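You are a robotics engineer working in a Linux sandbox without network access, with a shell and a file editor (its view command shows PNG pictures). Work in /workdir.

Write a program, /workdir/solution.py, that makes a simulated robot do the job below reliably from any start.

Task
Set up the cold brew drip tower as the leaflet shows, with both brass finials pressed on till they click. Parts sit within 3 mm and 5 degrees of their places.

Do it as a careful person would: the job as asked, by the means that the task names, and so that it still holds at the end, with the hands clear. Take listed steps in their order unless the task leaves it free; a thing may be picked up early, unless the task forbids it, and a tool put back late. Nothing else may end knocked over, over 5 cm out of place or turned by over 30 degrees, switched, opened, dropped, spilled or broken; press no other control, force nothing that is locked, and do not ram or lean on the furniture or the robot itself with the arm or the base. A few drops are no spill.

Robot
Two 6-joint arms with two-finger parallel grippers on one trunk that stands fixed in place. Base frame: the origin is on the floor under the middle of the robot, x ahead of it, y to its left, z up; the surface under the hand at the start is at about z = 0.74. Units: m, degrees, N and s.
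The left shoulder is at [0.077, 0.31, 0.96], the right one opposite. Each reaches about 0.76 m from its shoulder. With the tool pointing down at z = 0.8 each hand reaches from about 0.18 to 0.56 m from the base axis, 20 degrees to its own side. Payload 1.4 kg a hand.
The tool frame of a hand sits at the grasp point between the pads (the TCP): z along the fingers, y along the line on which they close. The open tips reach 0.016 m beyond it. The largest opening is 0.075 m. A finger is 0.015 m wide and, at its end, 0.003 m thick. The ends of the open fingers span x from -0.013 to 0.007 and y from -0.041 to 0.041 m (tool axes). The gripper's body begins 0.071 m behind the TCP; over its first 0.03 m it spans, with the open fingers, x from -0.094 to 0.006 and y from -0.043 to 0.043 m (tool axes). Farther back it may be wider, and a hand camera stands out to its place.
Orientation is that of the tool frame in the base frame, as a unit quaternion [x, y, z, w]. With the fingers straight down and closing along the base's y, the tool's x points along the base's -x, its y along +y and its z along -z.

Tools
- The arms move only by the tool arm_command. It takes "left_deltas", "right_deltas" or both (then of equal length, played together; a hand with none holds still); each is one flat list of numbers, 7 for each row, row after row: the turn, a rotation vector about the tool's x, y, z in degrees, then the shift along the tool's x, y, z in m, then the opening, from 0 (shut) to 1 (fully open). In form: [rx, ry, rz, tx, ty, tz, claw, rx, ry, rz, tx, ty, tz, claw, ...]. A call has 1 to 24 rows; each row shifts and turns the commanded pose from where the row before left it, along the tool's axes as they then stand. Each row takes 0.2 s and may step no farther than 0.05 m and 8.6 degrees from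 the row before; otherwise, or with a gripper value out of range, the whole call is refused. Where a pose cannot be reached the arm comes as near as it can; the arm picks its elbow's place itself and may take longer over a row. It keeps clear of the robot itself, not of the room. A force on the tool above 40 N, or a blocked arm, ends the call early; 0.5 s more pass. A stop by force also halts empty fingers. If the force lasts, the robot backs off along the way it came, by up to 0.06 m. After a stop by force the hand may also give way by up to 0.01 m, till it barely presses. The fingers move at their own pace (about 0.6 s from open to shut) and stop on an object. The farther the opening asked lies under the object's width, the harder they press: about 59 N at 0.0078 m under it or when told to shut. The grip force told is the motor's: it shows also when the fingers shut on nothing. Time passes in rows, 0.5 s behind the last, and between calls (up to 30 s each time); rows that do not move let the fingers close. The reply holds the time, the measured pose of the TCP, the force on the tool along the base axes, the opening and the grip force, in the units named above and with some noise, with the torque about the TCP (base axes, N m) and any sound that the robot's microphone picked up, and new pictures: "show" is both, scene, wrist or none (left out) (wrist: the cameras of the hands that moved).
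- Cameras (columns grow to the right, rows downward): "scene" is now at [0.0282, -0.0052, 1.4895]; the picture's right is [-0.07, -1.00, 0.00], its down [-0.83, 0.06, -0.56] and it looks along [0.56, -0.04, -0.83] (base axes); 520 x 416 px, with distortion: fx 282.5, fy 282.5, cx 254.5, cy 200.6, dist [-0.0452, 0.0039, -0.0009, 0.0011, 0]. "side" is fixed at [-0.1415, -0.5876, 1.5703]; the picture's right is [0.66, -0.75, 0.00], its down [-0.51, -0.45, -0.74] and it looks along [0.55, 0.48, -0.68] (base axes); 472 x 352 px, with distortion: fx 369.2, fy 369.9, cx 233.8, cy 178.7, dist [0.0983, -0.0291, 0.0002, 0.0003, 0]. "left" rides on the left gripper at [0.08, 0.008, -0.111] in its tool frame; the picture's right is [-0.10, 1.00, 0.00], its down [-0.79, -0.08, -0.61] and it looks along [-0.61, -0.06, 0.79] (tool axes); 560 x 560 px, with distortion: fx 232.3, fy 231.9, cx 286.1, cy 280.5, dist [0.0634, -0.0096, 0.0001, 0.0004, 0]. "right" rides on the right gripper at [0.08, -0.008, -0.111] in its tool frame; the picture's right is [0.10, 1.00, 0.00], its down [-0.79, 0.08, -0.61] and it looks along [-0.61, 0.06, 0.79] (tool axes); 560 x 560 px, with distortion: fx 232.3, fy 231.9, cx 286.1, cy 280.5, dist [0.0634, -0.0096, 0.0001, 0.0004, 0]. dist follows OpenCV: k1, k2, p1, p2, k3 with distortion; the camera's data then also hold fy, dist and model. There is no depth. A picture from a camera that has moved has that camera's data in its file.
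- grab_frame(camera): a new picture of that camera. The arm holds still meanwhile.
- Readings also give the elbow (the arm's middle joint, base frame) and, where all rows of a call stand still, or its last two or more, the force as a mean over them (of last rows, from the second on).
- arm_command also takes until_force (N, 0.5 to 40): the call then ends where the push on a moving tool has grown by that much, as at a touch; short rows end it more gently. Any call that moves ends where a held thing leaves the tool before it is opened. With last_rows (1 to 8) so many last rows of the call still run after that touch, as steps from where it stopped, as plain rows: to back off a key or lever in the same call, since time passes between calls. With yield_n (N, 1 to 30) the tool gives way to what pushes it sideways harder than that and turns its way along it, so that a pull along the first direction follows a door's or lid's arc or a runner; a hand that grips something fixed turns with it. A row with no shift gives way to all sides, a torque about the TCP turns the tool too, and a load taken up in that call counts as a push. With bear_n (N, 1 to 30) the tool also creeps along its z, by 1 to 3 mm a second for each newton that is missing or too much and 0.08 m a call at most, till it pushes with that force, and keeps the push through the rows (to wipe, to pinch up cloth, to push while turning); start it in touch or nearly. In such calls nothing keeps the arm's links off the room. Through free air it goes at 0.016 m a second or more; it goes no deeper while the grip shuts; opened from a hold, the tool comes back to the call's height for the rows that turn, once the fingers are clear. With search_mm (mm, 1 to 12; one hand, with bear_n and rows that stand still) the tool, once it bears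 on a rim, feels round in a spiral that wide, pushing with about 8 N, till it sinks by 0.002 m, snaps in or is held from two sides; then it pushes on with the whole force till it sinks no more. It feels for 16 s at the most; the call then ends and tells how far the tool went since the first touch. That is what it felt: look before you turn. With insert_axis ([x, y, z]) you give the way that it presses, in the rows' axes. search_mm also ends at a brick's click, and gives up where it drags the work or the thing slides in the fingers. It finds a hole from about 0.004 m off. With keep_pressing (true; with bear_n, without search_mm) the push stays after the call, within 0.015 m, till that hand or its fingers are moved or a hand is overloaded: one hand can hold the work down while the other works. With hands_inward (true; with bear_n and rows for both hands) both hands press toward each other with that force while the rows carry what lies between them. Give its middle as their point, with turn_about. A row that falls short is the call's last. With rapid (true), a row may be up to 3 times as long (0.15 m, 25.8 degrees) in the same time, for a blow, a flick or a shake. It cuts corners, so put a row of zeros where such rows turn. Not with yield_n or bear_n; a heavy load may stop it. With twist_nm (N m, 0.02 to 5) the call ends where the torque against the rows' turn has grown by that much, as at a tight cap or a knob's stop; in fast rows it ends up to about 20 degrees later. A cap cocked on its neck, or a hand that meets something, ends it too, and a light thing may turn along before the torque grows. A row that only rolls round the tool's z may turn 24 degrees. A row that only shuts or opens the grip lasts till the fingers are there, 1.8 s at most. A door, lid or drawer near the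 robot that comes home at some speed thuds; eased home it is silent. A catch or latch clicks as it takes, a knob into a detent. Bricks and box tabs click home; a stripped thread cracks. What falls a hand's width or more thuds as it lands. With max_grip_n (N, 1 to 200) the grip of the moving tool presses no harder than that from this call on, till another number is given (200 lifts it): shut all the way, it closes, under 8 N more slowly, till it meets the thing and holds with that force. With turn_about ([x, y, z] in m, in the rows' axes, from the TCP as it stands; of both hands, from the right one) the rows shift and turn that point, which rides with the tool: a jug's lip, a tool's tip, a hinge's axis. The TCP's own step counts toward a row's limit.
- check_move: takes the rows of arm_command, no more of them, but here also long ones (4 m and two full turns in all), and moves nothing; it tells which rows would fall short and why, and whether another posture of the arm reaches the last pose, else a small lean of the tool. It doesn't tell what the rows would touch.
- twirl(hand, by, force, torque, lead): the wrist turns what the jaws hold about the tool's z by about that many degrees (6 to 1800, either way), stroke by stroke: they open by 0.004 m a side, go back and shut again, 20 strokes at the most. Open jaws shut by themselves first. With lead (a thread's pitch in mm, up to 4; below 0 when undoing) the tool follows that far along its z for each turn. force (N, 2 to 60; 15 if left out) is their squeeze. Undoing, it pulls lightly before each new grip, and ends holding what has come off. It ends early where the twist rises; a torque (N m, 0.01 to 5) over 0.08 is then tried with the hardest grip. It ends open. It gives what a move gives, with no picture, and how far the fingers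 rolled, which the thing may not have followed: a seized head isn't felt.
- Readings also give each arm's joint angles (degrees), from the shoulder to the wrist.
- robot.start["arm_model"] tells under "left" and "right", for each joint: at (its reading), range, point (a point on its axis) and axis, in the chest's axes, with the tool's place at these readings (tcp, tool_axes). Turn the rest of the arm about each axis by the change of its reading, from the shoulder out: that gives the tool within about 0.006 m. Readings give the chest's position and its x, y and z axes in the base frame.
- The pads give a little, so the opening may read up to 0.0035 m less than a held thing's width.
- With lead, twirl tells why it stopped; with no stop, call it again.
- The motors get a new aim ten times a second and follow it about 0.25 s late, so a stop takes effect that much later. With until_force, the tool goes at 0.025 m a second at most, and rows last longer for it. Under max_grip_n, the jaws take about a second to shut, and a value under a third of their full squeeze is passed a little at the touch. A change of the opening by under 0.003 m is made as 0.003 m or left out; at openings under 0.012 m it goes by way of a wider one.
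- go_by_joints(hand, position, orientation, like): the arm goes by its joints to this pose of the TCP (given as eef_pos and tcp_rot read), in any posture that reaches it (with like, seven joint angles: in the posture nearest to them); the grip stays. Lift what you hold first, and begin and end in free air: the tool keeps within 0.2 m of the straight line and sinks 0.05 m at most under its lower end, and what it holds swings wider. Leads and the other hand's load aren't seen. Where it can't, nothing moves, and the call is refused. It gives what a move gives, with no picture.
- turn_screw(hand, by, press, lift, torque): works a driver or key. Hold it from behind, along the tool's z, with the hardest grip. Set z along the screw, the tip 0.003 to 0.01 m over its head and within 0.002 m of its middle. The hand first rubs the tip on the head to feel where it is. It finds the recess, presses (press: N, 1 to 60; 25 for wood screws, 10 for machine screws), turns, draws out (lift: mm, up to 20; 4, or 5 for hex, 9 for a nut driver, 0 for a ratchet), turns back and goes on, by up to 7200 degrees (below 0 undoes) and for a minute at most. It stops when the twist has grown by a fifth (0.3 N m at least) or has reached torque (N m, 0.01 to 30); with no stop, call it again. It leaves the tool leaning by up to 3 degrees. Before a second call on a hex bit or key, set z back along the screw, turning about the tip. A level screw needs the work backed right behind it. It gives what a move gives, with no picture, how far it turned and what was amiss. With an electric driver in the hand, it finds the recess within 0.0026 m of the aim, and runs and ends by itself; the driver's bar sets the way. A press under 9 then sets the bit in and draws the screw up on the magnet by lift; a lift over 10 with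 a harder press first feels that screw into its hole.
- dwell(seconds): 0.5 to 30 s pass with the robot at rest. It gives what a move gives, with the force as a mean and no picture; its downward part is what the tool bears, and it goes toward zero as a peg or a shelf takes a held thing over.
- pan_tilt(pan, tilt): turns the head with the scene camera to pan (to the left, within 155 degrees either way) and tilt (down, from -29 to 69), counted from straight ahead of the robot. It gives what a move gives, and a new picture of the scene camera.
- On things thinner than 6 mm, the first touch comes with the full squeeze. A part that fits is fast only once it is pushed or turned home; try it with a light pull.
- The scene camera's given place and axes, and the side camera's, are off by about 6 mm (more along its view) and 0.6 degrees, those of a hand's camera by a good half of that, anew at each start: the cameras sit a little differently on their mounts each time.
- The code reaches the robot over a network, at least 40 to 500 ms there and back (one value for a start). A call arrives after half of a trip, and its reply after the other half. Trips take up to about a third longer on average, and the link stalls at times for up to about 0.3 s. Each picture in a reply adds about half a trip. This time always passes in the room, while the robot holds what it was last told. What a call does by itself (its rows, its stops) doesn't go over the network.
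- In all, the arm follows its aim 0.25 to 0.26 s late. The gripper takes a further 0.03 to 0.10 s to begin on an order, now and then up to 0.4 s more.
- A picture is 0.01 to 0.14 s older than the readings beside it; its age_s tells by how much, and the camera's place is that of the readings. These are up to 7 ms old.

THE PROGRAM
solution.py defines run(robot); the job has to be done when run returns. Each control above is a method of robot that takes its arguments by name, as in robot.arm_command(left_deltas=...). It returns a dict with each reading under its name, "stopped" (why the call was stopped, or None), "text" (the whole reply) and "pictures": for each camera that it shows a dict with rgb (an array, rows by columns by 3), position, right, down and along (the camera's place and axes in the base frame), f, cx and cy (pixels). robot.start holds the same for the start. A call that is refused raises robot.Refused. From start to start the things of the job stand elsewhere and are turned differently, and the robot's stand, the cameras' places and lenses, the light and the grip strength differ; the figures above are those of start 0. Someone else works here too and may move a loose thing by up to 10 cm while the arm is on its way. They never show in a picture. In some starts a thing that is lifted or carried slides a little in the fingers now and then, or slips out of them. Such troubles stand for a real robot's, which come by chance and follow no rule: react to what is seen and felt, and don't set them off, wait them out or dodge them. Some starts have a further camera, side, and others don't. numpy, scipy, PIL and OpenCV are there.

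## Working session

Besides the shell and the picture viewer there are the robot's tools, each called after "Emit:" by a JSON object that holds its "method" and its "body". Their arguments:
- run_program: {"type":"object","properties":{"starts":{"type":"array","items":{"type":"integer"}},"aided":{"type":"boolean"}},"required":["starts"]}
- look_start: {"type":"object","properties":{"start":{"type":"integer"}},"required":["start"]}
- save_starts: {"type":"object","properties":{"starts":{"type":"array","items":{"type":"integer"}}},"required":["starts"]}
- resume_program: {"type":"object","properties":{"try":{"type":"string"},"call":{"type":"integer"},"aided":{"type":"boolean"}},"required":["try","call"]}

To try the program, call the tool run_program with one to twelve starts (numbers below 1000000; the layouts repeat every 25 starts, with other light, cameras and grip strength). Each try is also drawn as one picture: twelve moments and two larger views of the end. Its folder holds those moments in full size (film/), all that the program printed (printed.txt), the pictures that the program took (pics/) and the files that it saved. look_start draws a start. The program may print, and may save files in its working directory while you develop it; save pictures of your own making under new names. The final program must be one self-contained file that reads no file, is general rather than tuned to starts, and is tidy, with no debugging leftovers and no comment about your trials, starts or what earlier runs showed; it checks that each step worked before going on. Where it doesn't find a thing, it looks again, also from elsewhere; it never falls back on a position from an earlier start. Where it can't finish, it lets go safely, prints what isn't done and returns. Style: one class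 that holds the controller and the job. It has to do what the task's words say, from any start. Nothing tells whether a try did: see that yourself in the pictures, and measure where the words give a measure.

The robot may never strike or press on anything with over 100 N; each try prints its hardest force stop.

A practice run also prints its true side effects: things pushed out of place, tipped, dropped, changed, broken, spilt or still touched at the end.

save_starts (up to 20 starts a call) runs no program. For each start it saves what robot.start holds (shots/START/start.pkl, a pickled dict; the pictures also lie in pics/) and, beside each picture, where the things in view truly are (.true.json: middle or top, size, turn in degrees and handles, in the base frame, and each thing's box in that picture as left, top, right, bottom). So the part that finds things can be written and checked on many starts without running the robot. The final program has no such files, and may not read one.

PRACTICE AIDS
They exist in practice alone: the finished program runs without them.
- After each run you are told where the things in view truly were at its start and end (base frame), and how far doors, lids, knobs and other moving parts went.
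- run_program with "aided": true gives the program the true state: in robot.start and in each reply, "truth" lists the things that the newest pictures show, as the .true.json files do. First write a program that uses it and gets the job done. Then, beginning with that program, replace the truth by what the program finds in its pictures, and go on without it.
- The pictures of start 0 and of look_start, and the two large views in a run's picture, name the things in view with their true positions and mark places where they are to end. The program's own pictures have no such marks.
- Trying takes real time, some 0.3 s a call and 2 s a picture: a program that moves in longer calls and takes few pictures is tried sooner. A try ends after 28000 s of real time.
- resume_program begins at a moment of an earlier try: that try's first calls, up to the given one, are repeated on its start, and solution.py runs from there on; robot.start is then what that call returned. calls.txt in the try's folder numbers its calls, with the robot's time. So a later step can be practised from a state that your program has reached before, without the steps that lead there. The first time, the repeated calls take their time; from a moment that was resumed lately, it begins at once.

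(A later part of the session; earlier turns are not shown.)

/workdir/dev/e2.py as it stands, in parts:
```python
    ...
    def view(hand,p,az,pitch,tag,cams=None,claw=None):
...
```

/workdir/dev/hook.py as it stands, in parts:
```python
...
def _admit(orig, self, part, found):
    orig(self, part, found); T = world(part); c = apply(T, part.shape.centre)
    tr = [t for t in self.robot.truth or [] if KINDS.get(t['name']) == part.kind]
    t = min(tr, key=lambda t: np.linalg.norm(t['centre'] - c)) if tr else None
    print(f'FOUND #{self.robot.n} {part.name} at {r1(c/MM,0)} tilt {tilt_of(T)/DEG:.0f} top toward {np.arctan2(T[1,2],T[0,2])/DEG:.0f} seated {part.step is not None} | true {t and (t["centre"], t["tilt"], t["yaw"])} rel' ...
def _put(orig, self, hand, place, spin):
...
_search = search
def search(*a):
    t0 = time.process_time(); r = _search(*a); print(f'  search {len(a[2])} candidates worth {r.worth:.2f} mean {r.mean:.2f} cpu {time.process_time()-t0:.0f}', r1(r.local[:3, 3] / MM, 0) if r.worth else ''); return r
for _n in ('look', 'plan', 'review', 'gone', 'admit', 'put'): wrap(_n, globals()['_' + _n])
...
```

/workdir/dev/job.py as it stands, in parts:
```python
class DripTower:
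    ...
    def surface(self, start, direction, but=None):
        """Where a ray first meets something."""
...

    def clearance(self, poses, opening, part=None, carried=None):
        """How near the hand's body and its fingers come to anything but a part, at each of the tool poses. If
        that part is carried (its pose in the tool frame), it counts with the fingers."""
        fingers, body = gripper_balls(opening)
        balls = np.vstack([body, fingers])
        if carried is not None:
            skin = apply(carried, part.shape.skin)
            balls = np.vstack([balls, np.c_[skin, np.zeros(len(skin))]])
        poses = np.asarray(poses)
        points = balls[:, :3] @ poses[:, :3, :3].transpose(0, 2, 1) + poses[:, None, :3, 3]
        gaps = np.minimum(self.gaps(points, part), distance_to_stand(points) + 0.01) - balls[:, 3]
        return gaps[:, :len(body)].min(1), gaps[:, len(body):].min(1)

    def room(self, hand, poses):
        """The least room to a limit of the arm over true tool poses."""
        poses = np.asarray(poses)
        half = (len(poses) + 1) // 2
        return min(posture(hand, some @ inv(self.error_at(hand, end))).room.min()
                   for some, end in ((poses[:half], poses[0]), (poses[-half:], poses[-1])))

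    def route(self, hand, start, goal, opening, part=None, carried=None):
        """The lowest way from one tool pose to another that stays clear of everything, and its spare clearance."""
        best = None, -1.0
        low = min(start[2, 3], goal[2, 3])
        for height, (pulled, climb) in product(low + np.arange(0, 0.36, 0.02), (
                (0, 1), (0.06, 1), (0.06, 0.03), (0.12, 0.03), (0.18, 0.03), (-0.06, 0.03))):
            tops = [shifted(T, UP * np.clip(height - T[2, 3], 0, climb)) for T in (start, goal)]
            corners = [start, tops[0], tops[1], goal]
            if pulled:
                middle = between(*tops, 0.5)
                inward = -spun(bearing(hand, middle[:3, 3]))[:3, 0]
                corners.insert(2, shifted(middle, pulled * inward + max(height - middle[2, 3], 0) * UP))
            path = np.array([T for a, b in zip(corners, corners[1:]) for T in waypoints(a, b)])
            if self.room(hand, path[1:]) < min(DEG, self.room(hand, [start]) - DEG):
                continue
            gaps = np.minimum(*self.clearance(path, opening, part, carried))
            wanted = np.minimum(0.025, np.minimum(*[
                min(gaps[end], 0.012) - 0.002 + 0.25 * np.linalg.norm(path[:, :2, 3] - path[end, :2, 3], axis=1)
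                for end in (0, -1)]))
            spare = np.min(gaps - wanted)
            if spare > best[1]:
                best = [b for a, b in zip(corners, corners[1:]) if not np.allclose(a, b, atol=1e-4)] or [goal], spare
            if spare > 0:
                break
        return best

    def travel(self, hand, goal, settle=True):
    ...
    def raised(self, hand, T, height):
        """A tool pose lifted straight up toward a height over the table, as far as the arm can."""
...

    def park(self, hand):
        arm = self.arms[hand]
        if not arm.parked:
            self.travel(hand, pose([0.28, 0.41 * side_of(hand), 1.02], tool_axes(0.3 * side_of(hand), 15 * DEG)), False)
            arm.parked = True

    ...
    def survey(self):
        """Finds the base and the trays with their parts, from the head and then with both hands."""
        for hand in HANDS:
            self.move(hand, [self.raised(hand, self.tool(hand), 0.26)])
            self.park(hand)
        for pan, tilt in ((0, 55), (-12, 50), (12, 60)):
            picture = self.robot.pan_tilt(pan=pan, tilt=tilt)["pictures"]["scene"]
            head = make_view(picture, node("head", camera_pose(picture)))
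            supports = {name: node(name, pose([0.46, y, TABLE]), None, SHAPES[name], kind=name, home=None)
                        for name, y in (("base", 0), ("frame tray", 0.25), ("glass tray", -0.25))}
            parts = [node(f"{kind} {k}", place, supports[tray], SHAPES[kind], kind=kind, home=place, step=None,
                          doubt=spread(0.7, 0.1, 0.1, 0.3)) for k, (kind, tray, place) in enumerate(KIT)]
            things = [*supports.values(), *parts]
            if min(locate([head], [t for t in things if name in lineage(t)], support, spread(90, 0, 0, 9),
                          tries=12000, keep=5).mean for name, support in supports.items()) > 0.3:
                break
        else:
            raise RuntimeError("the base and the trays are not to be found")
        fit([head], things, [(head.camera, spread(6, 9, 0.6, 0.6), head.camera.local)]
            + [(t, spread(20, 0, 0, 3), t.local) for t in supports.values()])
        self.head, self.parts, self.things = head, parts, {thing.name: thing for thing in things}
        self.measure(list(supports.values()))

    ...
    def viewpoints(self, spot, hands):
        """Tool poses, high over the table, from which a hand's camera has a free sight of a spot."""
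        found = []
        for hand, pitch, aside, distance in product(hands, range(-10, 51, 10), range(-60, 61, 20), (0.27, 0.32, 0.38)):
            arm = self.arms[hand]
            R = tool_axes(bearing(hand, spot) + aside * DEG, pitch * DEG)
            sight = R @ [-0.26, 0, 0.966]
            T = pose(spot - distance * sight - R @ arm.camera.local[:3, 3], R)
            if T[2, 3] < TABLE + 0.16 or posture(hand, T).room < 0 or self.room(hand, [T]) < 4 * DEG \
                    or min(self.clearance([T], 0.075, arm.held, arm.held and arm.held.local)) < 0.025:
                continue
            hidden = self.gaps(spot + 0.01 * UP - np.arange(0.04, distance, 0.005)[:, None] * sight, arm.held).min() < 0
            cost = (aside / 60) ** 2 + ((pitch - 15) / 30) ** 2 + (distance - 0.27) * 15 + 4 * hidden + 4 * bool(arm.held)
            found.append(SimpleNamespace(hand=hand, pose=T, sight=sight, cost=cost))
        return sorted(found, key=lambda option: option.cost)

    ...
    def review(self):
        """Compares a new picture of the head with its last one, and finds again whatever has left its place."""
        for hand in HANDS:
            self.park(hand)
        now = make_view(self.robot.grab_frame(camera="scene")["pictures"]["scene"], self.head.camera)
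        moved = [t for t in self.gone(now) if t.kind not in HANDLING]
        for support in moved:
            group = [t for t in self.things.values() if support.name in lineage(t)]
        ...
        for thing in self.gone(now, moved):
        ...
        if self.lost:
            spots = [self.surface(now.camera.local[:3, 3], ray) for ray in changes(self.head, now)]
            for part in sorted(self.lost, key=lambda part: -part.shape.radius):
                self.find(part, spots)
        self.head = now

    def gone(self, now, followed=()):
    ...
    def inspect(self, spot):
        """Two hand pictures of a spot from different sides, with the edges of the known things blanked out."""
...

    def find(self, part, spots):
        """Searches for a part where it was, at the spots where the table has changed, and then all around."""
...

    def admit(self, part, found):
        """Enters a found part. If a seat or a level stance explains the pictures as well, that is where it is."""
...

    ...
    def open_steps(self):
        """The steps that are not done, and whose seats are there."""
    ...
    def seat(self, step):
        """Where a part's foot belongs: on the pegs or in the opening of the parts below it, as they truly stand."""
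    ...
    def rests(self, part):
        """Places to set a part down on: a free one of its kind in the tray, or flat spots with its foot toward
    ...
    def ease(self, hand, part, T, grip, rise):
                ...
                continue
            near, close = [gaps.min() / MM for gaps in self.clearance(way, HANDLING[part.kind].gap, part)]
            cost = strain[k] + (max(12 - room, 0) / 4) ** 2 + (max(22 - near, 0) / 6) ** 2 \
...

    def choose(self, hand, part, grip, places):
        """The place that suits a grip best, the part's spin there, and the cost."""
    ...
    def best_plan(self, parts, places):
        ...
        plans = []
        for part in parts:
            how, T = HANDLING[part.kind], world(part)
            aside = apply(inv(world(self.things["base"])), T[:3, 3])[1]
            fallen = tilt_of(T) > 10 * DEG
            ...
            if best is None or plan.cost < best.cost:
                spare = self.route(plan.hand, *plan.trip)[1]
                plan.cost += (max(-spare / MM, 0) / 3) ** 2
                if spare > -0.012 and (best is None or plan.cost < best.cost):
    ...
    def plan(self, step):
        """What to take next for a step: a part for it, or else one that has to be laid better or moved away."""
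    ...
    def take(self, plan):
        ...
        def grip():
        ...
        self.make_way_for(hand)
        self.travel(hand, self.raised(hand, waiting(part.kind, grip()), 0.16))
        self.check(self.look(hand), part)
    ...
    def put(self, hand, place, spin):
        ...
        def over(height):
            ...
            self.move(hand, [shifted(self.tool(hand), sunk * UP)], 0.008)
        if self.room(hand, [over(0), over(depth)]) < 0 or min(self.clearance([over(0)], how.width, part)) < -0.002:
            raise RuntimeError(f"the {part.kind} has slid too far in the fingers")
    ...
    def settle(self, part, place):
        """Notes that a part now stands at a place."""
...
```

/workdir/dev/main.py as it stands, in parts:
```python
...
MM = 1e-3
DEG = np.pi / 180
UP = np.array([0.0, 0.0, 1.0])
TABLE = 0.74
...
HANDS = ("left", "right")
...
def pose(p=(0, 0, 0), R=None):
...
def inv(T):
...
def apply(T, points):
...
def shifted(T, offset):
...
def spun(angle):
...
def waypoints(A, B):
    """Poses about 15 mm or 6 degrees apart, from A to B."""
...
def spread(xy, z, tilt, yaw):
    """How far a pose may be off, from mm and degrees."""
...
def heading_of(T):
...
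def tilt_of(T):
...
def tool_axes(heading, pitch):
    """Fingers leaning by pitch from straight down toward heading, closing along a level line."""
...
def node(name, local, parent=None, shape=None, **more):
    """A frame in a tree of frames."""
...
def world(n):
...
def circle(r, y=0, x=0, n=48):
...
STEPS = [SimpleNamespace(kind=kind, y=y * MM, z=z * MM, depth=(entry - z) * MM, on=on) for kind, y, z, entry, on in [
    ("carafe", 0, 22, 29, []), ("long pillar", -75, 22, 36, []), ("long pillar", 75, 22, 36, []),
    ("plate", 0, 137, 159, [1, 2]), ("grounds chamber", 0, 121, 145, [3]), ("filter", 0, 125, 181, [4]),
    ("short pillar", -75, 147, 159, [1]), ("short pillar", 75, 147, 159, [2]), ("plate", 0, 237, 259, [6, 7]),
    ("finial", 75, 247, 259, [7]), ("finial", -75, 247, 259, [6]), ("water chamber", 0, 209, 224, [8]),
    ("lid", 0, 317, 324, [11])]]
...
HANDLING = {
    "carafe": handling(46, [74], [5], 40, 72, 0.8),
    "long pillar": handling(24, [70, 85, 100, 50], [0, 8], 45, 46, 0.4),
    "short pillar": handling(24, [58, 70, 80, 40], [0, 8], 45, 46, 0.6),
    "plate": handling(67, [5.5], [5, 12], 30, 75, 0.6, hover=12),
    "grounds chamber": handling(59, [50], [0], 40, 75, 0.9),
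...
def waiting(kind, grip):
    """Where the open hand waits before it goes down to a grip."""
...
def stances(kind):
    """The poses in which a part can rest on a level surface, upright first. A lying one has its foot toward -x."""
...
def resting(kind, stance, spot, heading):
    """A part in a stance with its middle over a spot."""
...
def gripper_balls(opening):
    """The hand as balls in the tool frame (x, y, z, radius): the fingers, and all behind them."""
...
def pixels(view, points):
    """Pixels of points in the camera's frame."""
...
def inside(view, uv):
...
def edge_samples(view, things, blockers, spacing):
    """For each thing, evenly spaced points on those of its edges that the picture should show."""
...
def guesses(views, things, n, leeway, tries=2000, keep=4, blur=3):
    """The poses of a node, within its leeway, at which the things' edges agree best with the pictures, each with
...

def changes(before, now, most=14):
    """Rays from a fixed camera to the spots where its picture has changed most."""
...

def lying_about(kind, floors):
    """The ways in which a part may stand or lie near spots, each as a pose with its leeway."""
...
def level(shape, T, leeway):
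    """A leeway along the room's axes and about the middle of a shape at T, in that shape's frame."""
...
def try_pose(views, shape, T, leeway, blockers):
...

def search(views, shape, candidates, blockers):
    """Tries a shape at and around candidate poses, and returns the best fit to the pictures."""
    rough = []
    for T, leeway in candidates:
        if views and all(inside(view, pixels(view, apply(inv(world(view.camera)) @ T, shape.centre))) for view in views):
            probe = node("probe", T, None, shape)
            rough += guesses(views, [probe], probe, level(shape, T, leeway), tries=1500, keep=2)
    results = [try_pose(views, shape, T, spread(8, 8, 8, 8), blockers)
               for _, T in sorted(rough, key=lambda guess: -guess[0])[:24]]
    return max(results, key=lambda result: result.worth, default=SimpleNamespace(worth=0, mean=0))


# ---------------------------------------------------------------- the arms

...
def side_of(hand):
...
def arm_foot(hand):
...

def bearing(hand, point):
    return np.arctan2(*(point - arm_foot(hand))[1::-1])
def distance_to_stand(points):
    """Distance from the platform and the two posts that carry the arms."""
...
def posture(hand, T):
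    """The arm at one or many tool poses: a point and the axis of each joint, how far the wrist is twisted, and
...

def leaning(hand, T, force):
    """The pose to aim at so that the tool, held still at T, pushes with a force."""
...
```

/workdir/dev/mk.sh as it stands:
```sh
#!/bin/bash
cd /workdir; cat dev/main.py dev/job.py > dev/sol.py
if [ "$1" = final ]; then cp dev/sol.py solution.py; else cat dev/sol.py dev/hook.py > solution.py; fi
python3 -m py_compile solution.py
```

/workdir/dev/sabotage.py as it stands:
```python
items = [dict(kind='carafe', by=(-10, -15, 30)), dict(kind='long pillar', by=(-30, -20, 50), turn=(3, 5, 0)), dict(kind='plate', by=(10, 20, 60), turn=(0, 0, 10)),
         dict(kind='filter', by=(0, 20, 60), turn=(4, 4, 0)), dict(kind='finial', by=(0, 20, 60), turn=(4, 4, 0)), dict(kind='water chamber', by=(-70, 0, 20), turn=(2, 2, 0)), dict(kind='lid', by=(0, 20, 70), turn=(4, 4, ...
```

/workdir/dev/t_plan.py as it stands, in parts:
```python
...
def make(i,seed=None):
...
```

View /workdir/v/a.png

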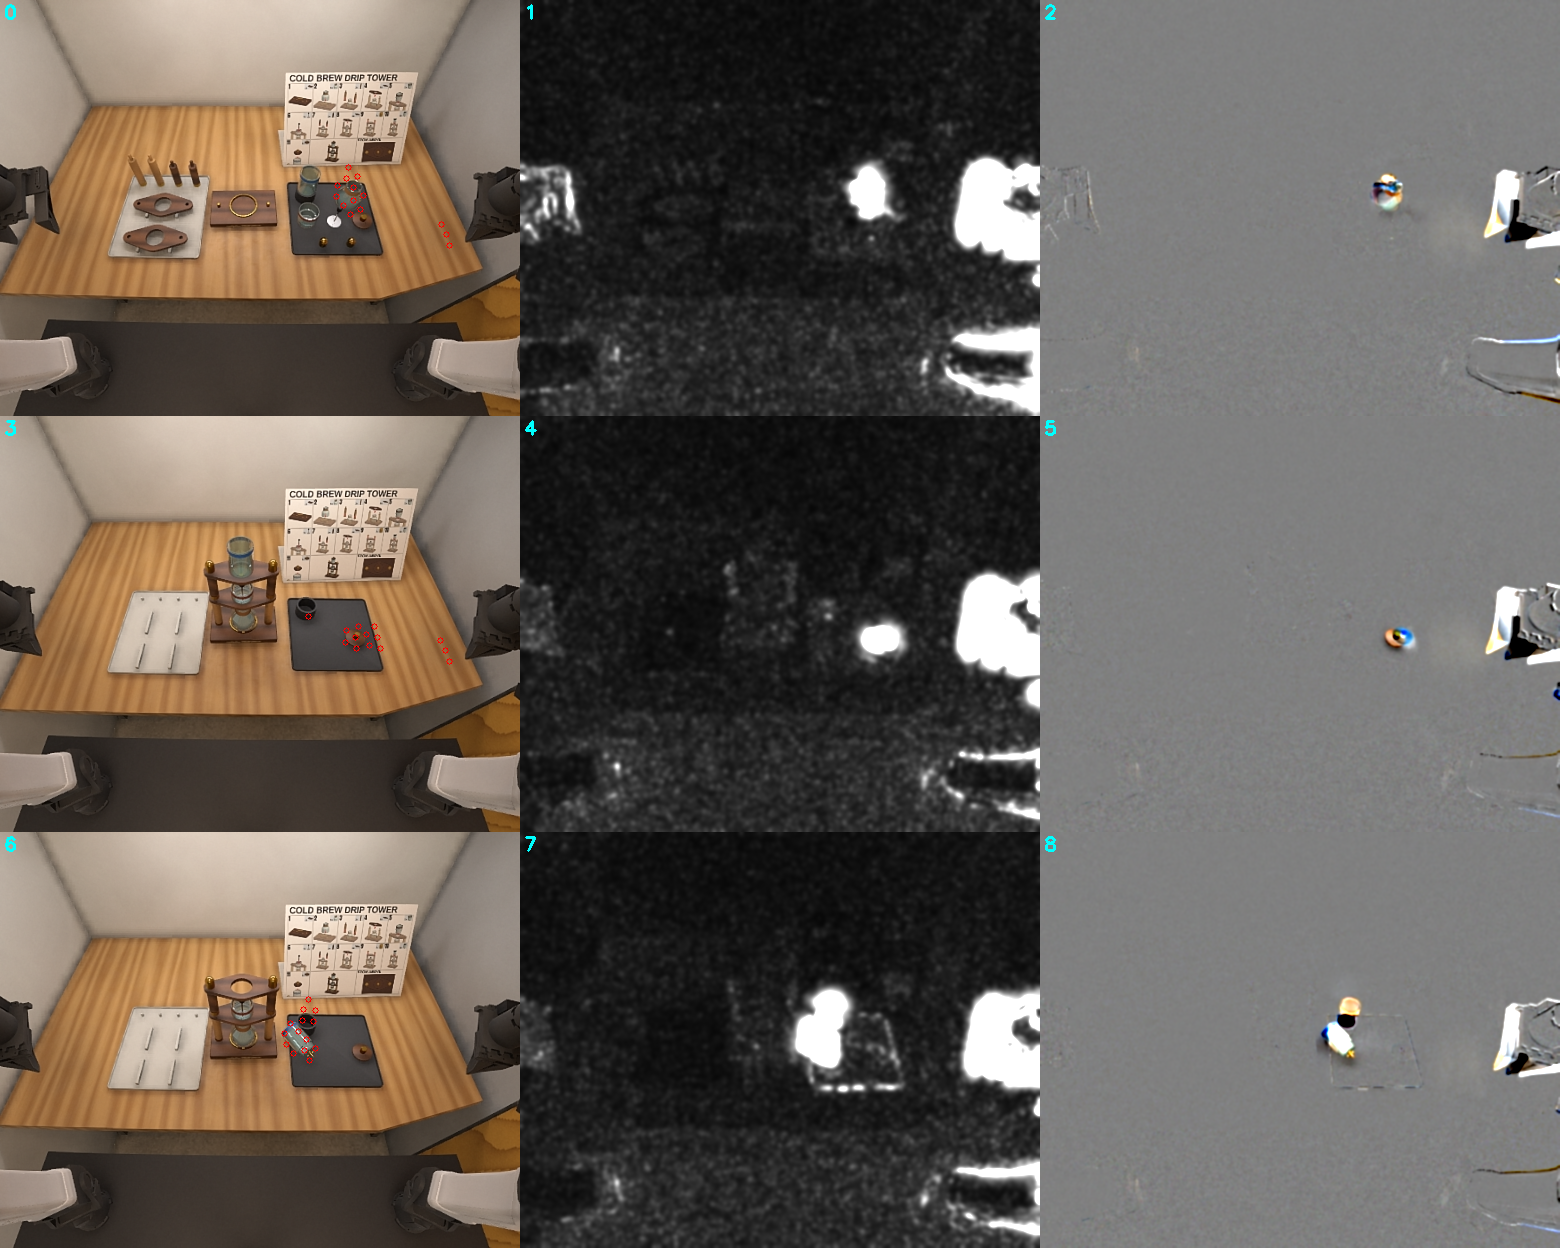

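```bash
cd /workdir; python3 - <<'E'
def rep(a,b,cnt=1):
    global s
    assert s.count(a)>=1,a
    s=s.replace(a,b,cnt)
def between(a,b,new):
    global s
    i=s.index(a); j=s.index(b,i); s=s[:i]+new+s[j:]
s=open('dev/main.py').read()
between('def changes(','def lying_about','''def changes(before, now):
    """The pixels at which the picture of a fixed camera has changed."""
    ratio = np.subtract(*[np.log(cv2.GaussianBlur(view.image, (0, 0), 1) + 30) for view in (now, before)])
    change = np.linalg.norm(ratio - np.median(ratio, axis=(0, 1)), axis=2)
    return (change > max(0.08, 7 * np.median(change))).astype(np.uint8)


def rays_through(view, mask, most=24):
    """Rays from a camera through points spread over the marked pixels."""
    weight = cv2.GaussianBlur(mask.astype(np.float32), (0, 0), 2.5)
    matrix = np.array([[view.focal[0], 0, view.middle[0]], [0, view.focal[1], view.middle[1]], [0, 0, 1]])
    rays = []
    while len(rays) < most and weight.max() > 0.25:
        pixel = cv2.minMaxLoc(weight)[3]
        flat = cv2.undistortPoints(np.array([[pixel]], float), matrix, view.dist)
        rays.append(world(view.camera)[:3, :3] @ np.r_[flat.ravel(), 1])
        cv2.circle(weight, pixel, 10, 0, -1)
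    return rays


''')
between('def search(','# ---------------------------------------------------------------- the arms','''def search(views, shape, candidates, blockers):
    """Tries a shape at and around candidate poses, and returns its best fits to the pictures."""
    rough = []
    for T, leeway in candidates:
        if views and all(inside(view, pixels(view, apply(inv(world(view.camera)) @ T, shape.centre))) for view in views):
            probe = node("probe", T, None, shape)
            rough += guesses(views, [probe], probe, level(shape, T, leeway), tries=1500, keep=2)
    return [try_pose(views, shape, T, spread(8, 8, 8, 8), blockers)
            for _, T in sorted(rough, key=lambda guess: -guess[0])[:24]]


''')
rep('''def leaning(''','''def ways(hand, start, goal):
    """Corners of ways from one tool pose to another, the low and direct ones first. The others rise higher, or
    draw the hand in toward the arm's foot while it swings over."""
    def drawn_in(T, pull, height):
        return shifted(T, max(height - T[2, 3], 0) * UP - pull * spun(bearing(hand, T[:3, 3]))[:3, 0])

    def reach(T):
        return np.linalg.norm((T[:3, 3] - arm_foot(hand))[:2])

    for height in min(start[2, 3], goal[2, 3]) + np.arange(0, 0.36, 0.02):
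        high, low = [[shifted(T, UP * np.clip(height - T[2, 3], 0, climb)) for T in (start, goal)] for climb in (1, 0.03)]
        yield [start, *high, goal]
        for (a, b), pull in ((high, 0.06), (low, 0.06), (low, 0.12), (low, 0.18), (low, -0.06)):
            yield [start, a, drawn_in(between(a, b, 0.5), pull, height), b, goal]
        for radius in (0.36, 0.28):
            yield [start, low[0], *[drawn_in(T, max(reach(T) - radius, 0), height) for T in low], low[1], goal]


def leaning(''')
open('dev/main.py','w').write(s)

s=open('dev/job.py').read()
between('    def clearance(','    def room(','''    def clearance(self, hand, poses, opening, part=None, carried=None):
        """How near the arm and the fingers come to anything but a part, at each of the tool poses. If that part
        is carried (its pose in the tool frame), it counts with the fingers."""
        fingers, body = gripper_balls(opening)
        balls = np.vstack([body, fingers])
        if carried is not None:
            skin = apply(carried, part.shape.skin)
            balls = np.vstack([balls, np.c_[skin, np.zeros(len(skin))]])
        poses = np.asarray(poses)
        points = balls[:, :3] @ poses[:, :3, :3].transpose(0, 2, 1) + poses[:, None, :3, 3]
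        gaps = np.minimum(self.gaps(points, part), distance_to_stand(points) + 0.01) - balls[:, 3]
        elbow, bend = posture(hand, poses).points[2:4]
        forearm = self.gaps(bend + np.linspace(0, 0.6, 5)[:, None, None] * (elbow - bend), part).min(0) - 0.04
        return np.minimum(gaps[:, :len(body)].min(1), forearm), gaps[:, len(body):].min(1)

''')
between('    def route(','            wanted =','''    def route(self, hand, start, goal, opening, part=None, carried=None):
        """The first way from one tool pose to another that stays clear of everything, and its spare clearance."""
        best, room = (None, -1.0), min(DEG, self.room(hand, [start]) - DEG)
        for corners in ways(hand, start, goal):
            path = np.array([T for a, b in zip(corners, corners[1:]) for T in waypoints(a, b)])
            if self.room(hand, path) < room:
                continue
            gaps = np.minimum(*self.clearance(hand, path, opening, part, carried))
''')
s=s.replace('self.clearance([T]','self.clearance(hand, [T]').replace('self.clearance(way,','self.clearance(hand, way,').replace('self.clearance([over(0)]','self.clearance(hand, [over(0)]')
rep('''            self.travel(hand, pose([0.28, 0.41 * side_of(hand), 1.02], tool_axes(0.3 * side_of(hand), 15 * DEG)), False)
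''','''            self.travel(hand, parking(hand), settle=False)
''')
rep('''                spare = self.route(plan.hand, *plan.trip)[1]
''','''                how = HANDLING[plan.part.kind]
                above = self.above(plan.hand, plan.part.kind, shifted(plan.trip[0], -how.rise * UP))
                spare = min(self.route(plan.hand, *plan.trip)[1], self.route(plan.hand, parking(plan.hand), above, how.gap)[1])
''')
rep('''    def park(self''','''    def above(self, hand, kind, grip):
        """Where a hand first stops on its way to a grip: higher than any loose part."""
        return self.raised(hand, waiting(kind, grip), 0.16)

    def park(self''')
rep('self.travel(hand, self.raised(hand, waiting(part.kind, grip()), 0.16))','self.travel(hand, self.above(hand, part.kind, grip()))')
rep('''            spots = [self.surface(now.camera.local[:3, 3], ray) for ray in changes(self.head, now)]
            for part in sorted(self.lost, key=lambda part: -part.shape.radius):
                self.find(part, spots)
        self.head = now
''','''            now.changed = changes(self.head, now)
            for hand in HANDS:
                balls = apply(inv(now.camera.local) @ parking(hand), np.vstack(gripper_balls(0.09))[:, :3])
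                cv2.fillConvexPoly(now.changed, cv2.convexHull(pixels(now, balls).round().astype(np.int32)), 0)
            spots = [self.surface(now.camera.local[:3, 3], ray) for ray in rays_through(now, now.changed)]
            for part in sorted(self.lost, key=lambda part: -part.shape.radius):
                self.find(part, now, [spot for spot in spots if 0.22 < spot[0] < 0.8 and abs(spot[1]) < 0.6])
        self.head = now
        for part in self.parts:
            part.reviewed = world(part)
''')
between('    def find(self','    def admit(','''    def find(self, part, head, spots):
        """Searches for a part where it was, at the spots where the head's picture has changed, and then all
        around."""
        centre = apply(world(part), part.shape.centre)
        likely = [self.surface(centre, -UP)] + sorted(spots, key=lambda spot: np.linalg.norm((spot - centre)[:2]))
        steps = sorted(product(np.arange(-3, 4) * 0.05, repeat=2), key=np.linalg.norm)
        around = [self.surface(centre + [x, y, 0.3], -UP) for x, y in steps]
        seats = [world(self.seat(step)) for step in self.open_steps() if step.kind == part.kind]
        near = [(T, spread(3, 3, 3, 2)) for T in [world(part), part.reviewed] + seats] \\
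            + [(T, spread(6, 10, 9, 8)) for T in seats]
        blockers, best = list(self.things.values()), SimpleNamespace(worth=0)

        def credit(T):
            """A part can't have come to a place at which the head sees no change."""
            probe = node("probe", T, None, part.shape)
            uv = np.vstack([s.uv for s in edge_samples(head, [probe], blockers + [probe], 1.5)] + [np.zeros((0, 2))])
            if len(uv) < 6 or np.linalg.norm((T - part.reviewed)[:3, 3]) < 0.008:
                return 1
            column, row = uv.round().astype(int).T
            return min(0.6 + cv2.dilate(head.changed, np.ones((3, 3), np.uint8))[row, column].mean(), 1)

        for left, enough in ((likely, 0.58), (around, 0.45)):
            while left and best.worth < enough:
                group = [spot for spot in left if np.linalg.norm(spot - left[0]) < 0.1]
                left = [spot for spot in left if np.linalg.norm(spot - left[0]) >= 0.1]
                views = self.inspect(np.mean(group, 0) + 0.015 * UP)
                floors = [self.surface(spot + 0.005 * UP, -UP) for spot in group]
                for found in search(views, part.shape, near + lying_about(part.kind, floors), blockers):
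                    found.worth *= credit(found.local)
                    best = max(best, found, key=lambda result: result.worth)
        if best.worth < 0.38:
            raise RuntimeError(f"the {part.kind} is not to be found")
        self.admit(part, best)

''')
rep('''        self.head, self.parts, self.things = head''','''        for part in parts:
            part.reviewed = world(part)
        self.head, self.parts, self.things = head''')
open('dev/job.py','w').write(s)
s=open('dev/main.py').read()
rep('''def bearing(''','''def parking(hand):
    """Where a hand waits, out of the other's way and of the head's sight of the table."""
    return pose([0.28, 0.41 * side_of(hand), 1.02], tool_axes(0.3 * side_of(hand), 15 * DEG))


def bearing(''')
open('dev/main.py','w').write(s)
s=open('dev/hook.py').read()
rep('''r = _search(*a); print(''','''R = _search(*a); r = max(R, key=lambda r: r.worth, default=SimpleNamespace(worth=0, mean=0)); print(''')
rep("if r.worth else ''); return r","if r.worth else ''); return R")
rep("seated {part.step is not None}","worth {found.worth:.2f} seated {part.step is not None}")
open('dev/hook.py','w').write(s)
E
cat > dev/t_rand.py <<'E'
import sys; sys.path.insert(0,'/workdir/dev')
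from t_plan import *
mode=sys.argv[1]; a,b=map(int,sys.argv[2:4])
def case(seed):
    rng=np.random.default_rng(seed); i=int(rng.integers(25)); k=int(rng.integers(13)); J=make(i,seed)
    for step in STEPS[:k]:
        c=[q for q in J.parts if q.kind==step.kind and q.step is None]; J.settle(c[rng.integers(len(c))],J.seat(step))
    step=STEPS[k]; c=[q for q in J.parts if q.kind==step.kind and q.step is None]; part=c[rng.integers(len(c))]
    for other in c:
        if other is not part: other.kind='x'+other.kind
    T0=world(part); base=world(J.things['base'])[:3,3]
    for _ in range(300):
        ang=rng.uniform(0,2*np.pi); spot=T0[:3,3]+rng.uniform(0.02,0.1)*spun(ang)[:3,0]
        if mode=='lie': spot=spot+rng.uniform(0,0.5)*(base-T0[:3,3])
        st=[s for s in stances(part.kind) if abs(s[2,2])<0.35] if mode=='lie' or part.kind=='water chamber' else [np.eye(4)]
        if not st: st=[np.eye(4)]
        spot[2]=TABLE+0.03
        T=resting(part.kind,st[0],spot,rng.uniform(-np.pi,np.pi) if mode=='lie' or part.kind!='plate' else heading_of(T0)+rng.normal()*0.2)
        drops=np.arange(0,-0.031,-0.0005)[:,None]*UP
        g=J.gaps(apply(T,part.shape.skin)+drops[:,None],part).min(1); j=(g<0.0002).argmax()
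        T=shifted(T,drops[j]); low=apply(T,part.shape.skin)[:,2].min()-TABLE
        if g[0]>0.003 and (low<0.005 or part.kind=='plate' and low<0.017) and spot[0]>base[0]-0.2: break
    part.parent=None; part.local=T
    for other in c:
        if other is not part: other.kind=other.kind[1:]; other.step=STEPS[0].__class__(z=0)
    return J,step,part,i
if __name__=='__main__':
  bad=0
  for seed in range(a,b):
    J,step,part,i=case(seed); T=world(part); t0=time.time()
    s=f'{seed} L{i} {part.name} {np.round(T[:3,3]*1000)} tilt {tilt_of(T)/DEG:.0f} to {np.arctan2(T[1,2],T[0,2])/DEG:.0f}:'; ok=False
    for n in range(4):
        try: p=J.plan(step)
        except RuntimeError as e: s+=' NONE'; break
        q=p.part; seat=J.seat(step); place=None
        if q.kind==step.kind: place,spin,_=J.choose(p.hand,q,p.grip.pose,[seat])
        if place is None: place,spin,_=J.choose(p.hand,q,p.grip.pose,J.rests(q))
        s+=f' {"" if q is part else q.name+" "}{p.hand[0].upper()}{p.grip.pitch/DEG:.0f}:{p.cost:.0f}>{"seat" if place.step else "rest%.0f"%place.cost}'
        out=waiting(q.kind,world(place)@spin@p.grip.pose); J.settle(q,place)
        back=J.route(p.hand,out,parking(p.hand),HANDLING[q.kind].gap)[1]
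        if back<-0.002: s+=f' [back {back/MM:.0f}]'
        if place.step: ok=True; break
    bad+=not ok
    if not ok or n>0 or 'back' in s or p.cost>25: print(s,'%.0fs'%(time.time()-t0),flush=True)
  print('bad',bad,'of',b-a)
E
dev/mk.sh; (timeout 550 python3 dev/t_rand.py up 0 100 > v/p1.txt 2>&1 &  timeout 550 python3 dev/t_rand.py lie 100 150 > v/p2.txt 2>&1; wait); cat v/p1.txt v/p2.txt
```

```text
9 L10 water chamber 9 [ 595. -320.  773.] tilt 90 to 175: R-50:19>seat [back -18] 3s
46 L12 water chamber 9 [ 582. -260.  773.] tilt 90 to -149: R-60:24>seat [back -1000] 5s
57 L1 plate 5 [429. 228. 756.] tilt 0 to 0: L30:3>rest0 R35:18>seat 4s
79 L2 water chamber 9 [ 689. -182.  774.] tilt 90 to 122: NONE 7s
bad 1 of 100
100 L19 finial 12 [ 528. -226.  755.] tilt 90 to 104: water chamber 9 R55:27>rest18 water chamber 9 R55:-12>rest0 water chamber 9 R55:27>rest18 water chamber 9 R55:-12>rest0 59s
102 L11 long pillar 0 [573. 251. 752.] tilt 90 to 69: L100:25>rest13 L65:-1>seat 19s
104 L17 finial 12 [ 480. -251.  755.] tilt 90 to 85: R120:28>rest13 R100:10>seat 10s
108 L0 water chamber 9 [ 482. -137.  773.] tilt 90 to -134: R-50:24>seat [back -7] 5s
109 L13 short pillar 3 [592. 269. 756.] tilt 90 to -125: L80:27>seat 13s
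111 L11 long pillar 1 [476. 118. 756.] tilt 90 to 78: short pillar 3 R65:39>rest20 short pillar 2 L45:0>rest0 L-80:59>rest16 R75:0>seat 124s
112 L4 long pillar 1 [646. 404. 754.] tilt 90 to -63: short pillar 2 L65:36>rest16 plate 5 L25:26>rest16 short pillar 3 L45:0>rest0 short pillar 3 L45:0>rest0 67s
116 L5 long pillar 0 [659. 399. 752.] tilt 90 to -178: L-50:25>seat 3s
117 L3 water chamber 9 [ 588. -247.  771.] tilt 90 to 74: R120:15>rest12 R90:-9>seat 6s
120 L8 water chamber 9 [574. -21. 774.] tilt 90 to -137: R-40:19>rest0 R55:0>seat 11s
122 L21 finial 12 [ 405. -241.  755.] tilt 90 to -143: R-50:26>seat [back -1000] 2s
125 L11 water chamber 9 [ 456. -251.  773.] tilt 90 to 173: R-40:17>seat [back -1000] 4s
126 L7 carafe 6 [ 568. -141.  779.] tilt 90 to 11: R130:20>rest12 R75:-9>seat 2s
127 L12 carafe 6 [ 713. -301.  777.] tilt 90 to 162: water chamber 9 R70:20>rest12 R-60:16>seat 11s
132 L21 long pillar 0 [764. 271. 752.] tilt 90 to 175: short pillar 2 L60:39>rest16 short pillar 3 L50:1>rest0 short pillar 3 L50:1>rest0 short pillar 3 L50:1>rest0 76s
```

```bash
cd /workdir; ls dev; wc -l dev/*.py; cat dev/mk.sh; cat dev/sabotage.py; cat dev/resume.txt
```

```text
base.py
bias.py
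bundle.py
cal0.py
cal1.pkl
cal1.py
cal2.pkl
cal3.py
cal4.py
cal5.py
cal6.py
e1.py
e2.py
e3.py
e4.py
e5.py
errfit.py
grasps.py
hook.py
job.py
job_015.py
kin.py
lg.py
main.py
main_015.py
mk.sh
pl.sh
resume.txt
sabotage.py
shapes.py
sol.py
solution_012.py
sumry.py
t_plan.py
t_rand.py
util.py
vis.py
    44 dev/base.py
    25 dev/bias.py
    46 dev/bundle.py
    10 dev/cal0.py
    20 dev/cal1.py
    13 dev/cal3.py
    14 dev/cal4.py
    44 dev/cal5.py
    86 dev/cal6.py
    24 dev/e1.py
    36 dev/e2.py
    11 dev/e3.py
    29 dev/e4.py
    18 dev/e5.py
    26 dev/errfit.py
    15 dev/grasps.py
   108 dev/hook.py
   837 dev/job.py
   561 dev/job_015.py
    23 dev/kin.py
    57 dev/lg.py
   838 dev/main.py
   648 dev/main_015.py
     2 dev/sabotage.py
    36 dev/shapes.py
  1675 dev/sol.py
  1241 dev/solution_012.py
    27 dev/sumry.py
    30 dev/t_plan.py
    45 dev/t_rand.py
    26 dev/util.py
   230 dev/vis.py
  6845 total
#!/bin/bash
cd /workdir; cat dev/main.py dev/job.py > dev/sol.py
if [ "$1" = final ]; then cp dev/sol.py solution.py; else cat dev/sol.py dev/hook.py > solution.py; fi
python3 -m py_compile solution.py
items = [dict(kind='carafe', by=(-10, -15, 30)), dict(kind='long pillar', by=(-30, -20, 50), turn=(3, 5, 0)), dict(kind='plate', by=(10, 20, 60), turn=(0, 0, 10)),
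         dict(kind='filter', by=(0, 20, 60), turn=(4, 4, 0)), dict(kind='finial', by=(0, 20, 60), turn=(4, 4, 0)), dict(kind='water chamber', by=(-70, 0, 20), turn=(2, 2, 0)), dict(kind='lid', by=(0, 20, 70), turn=(4, 4, 0))]
008_start22 196
```

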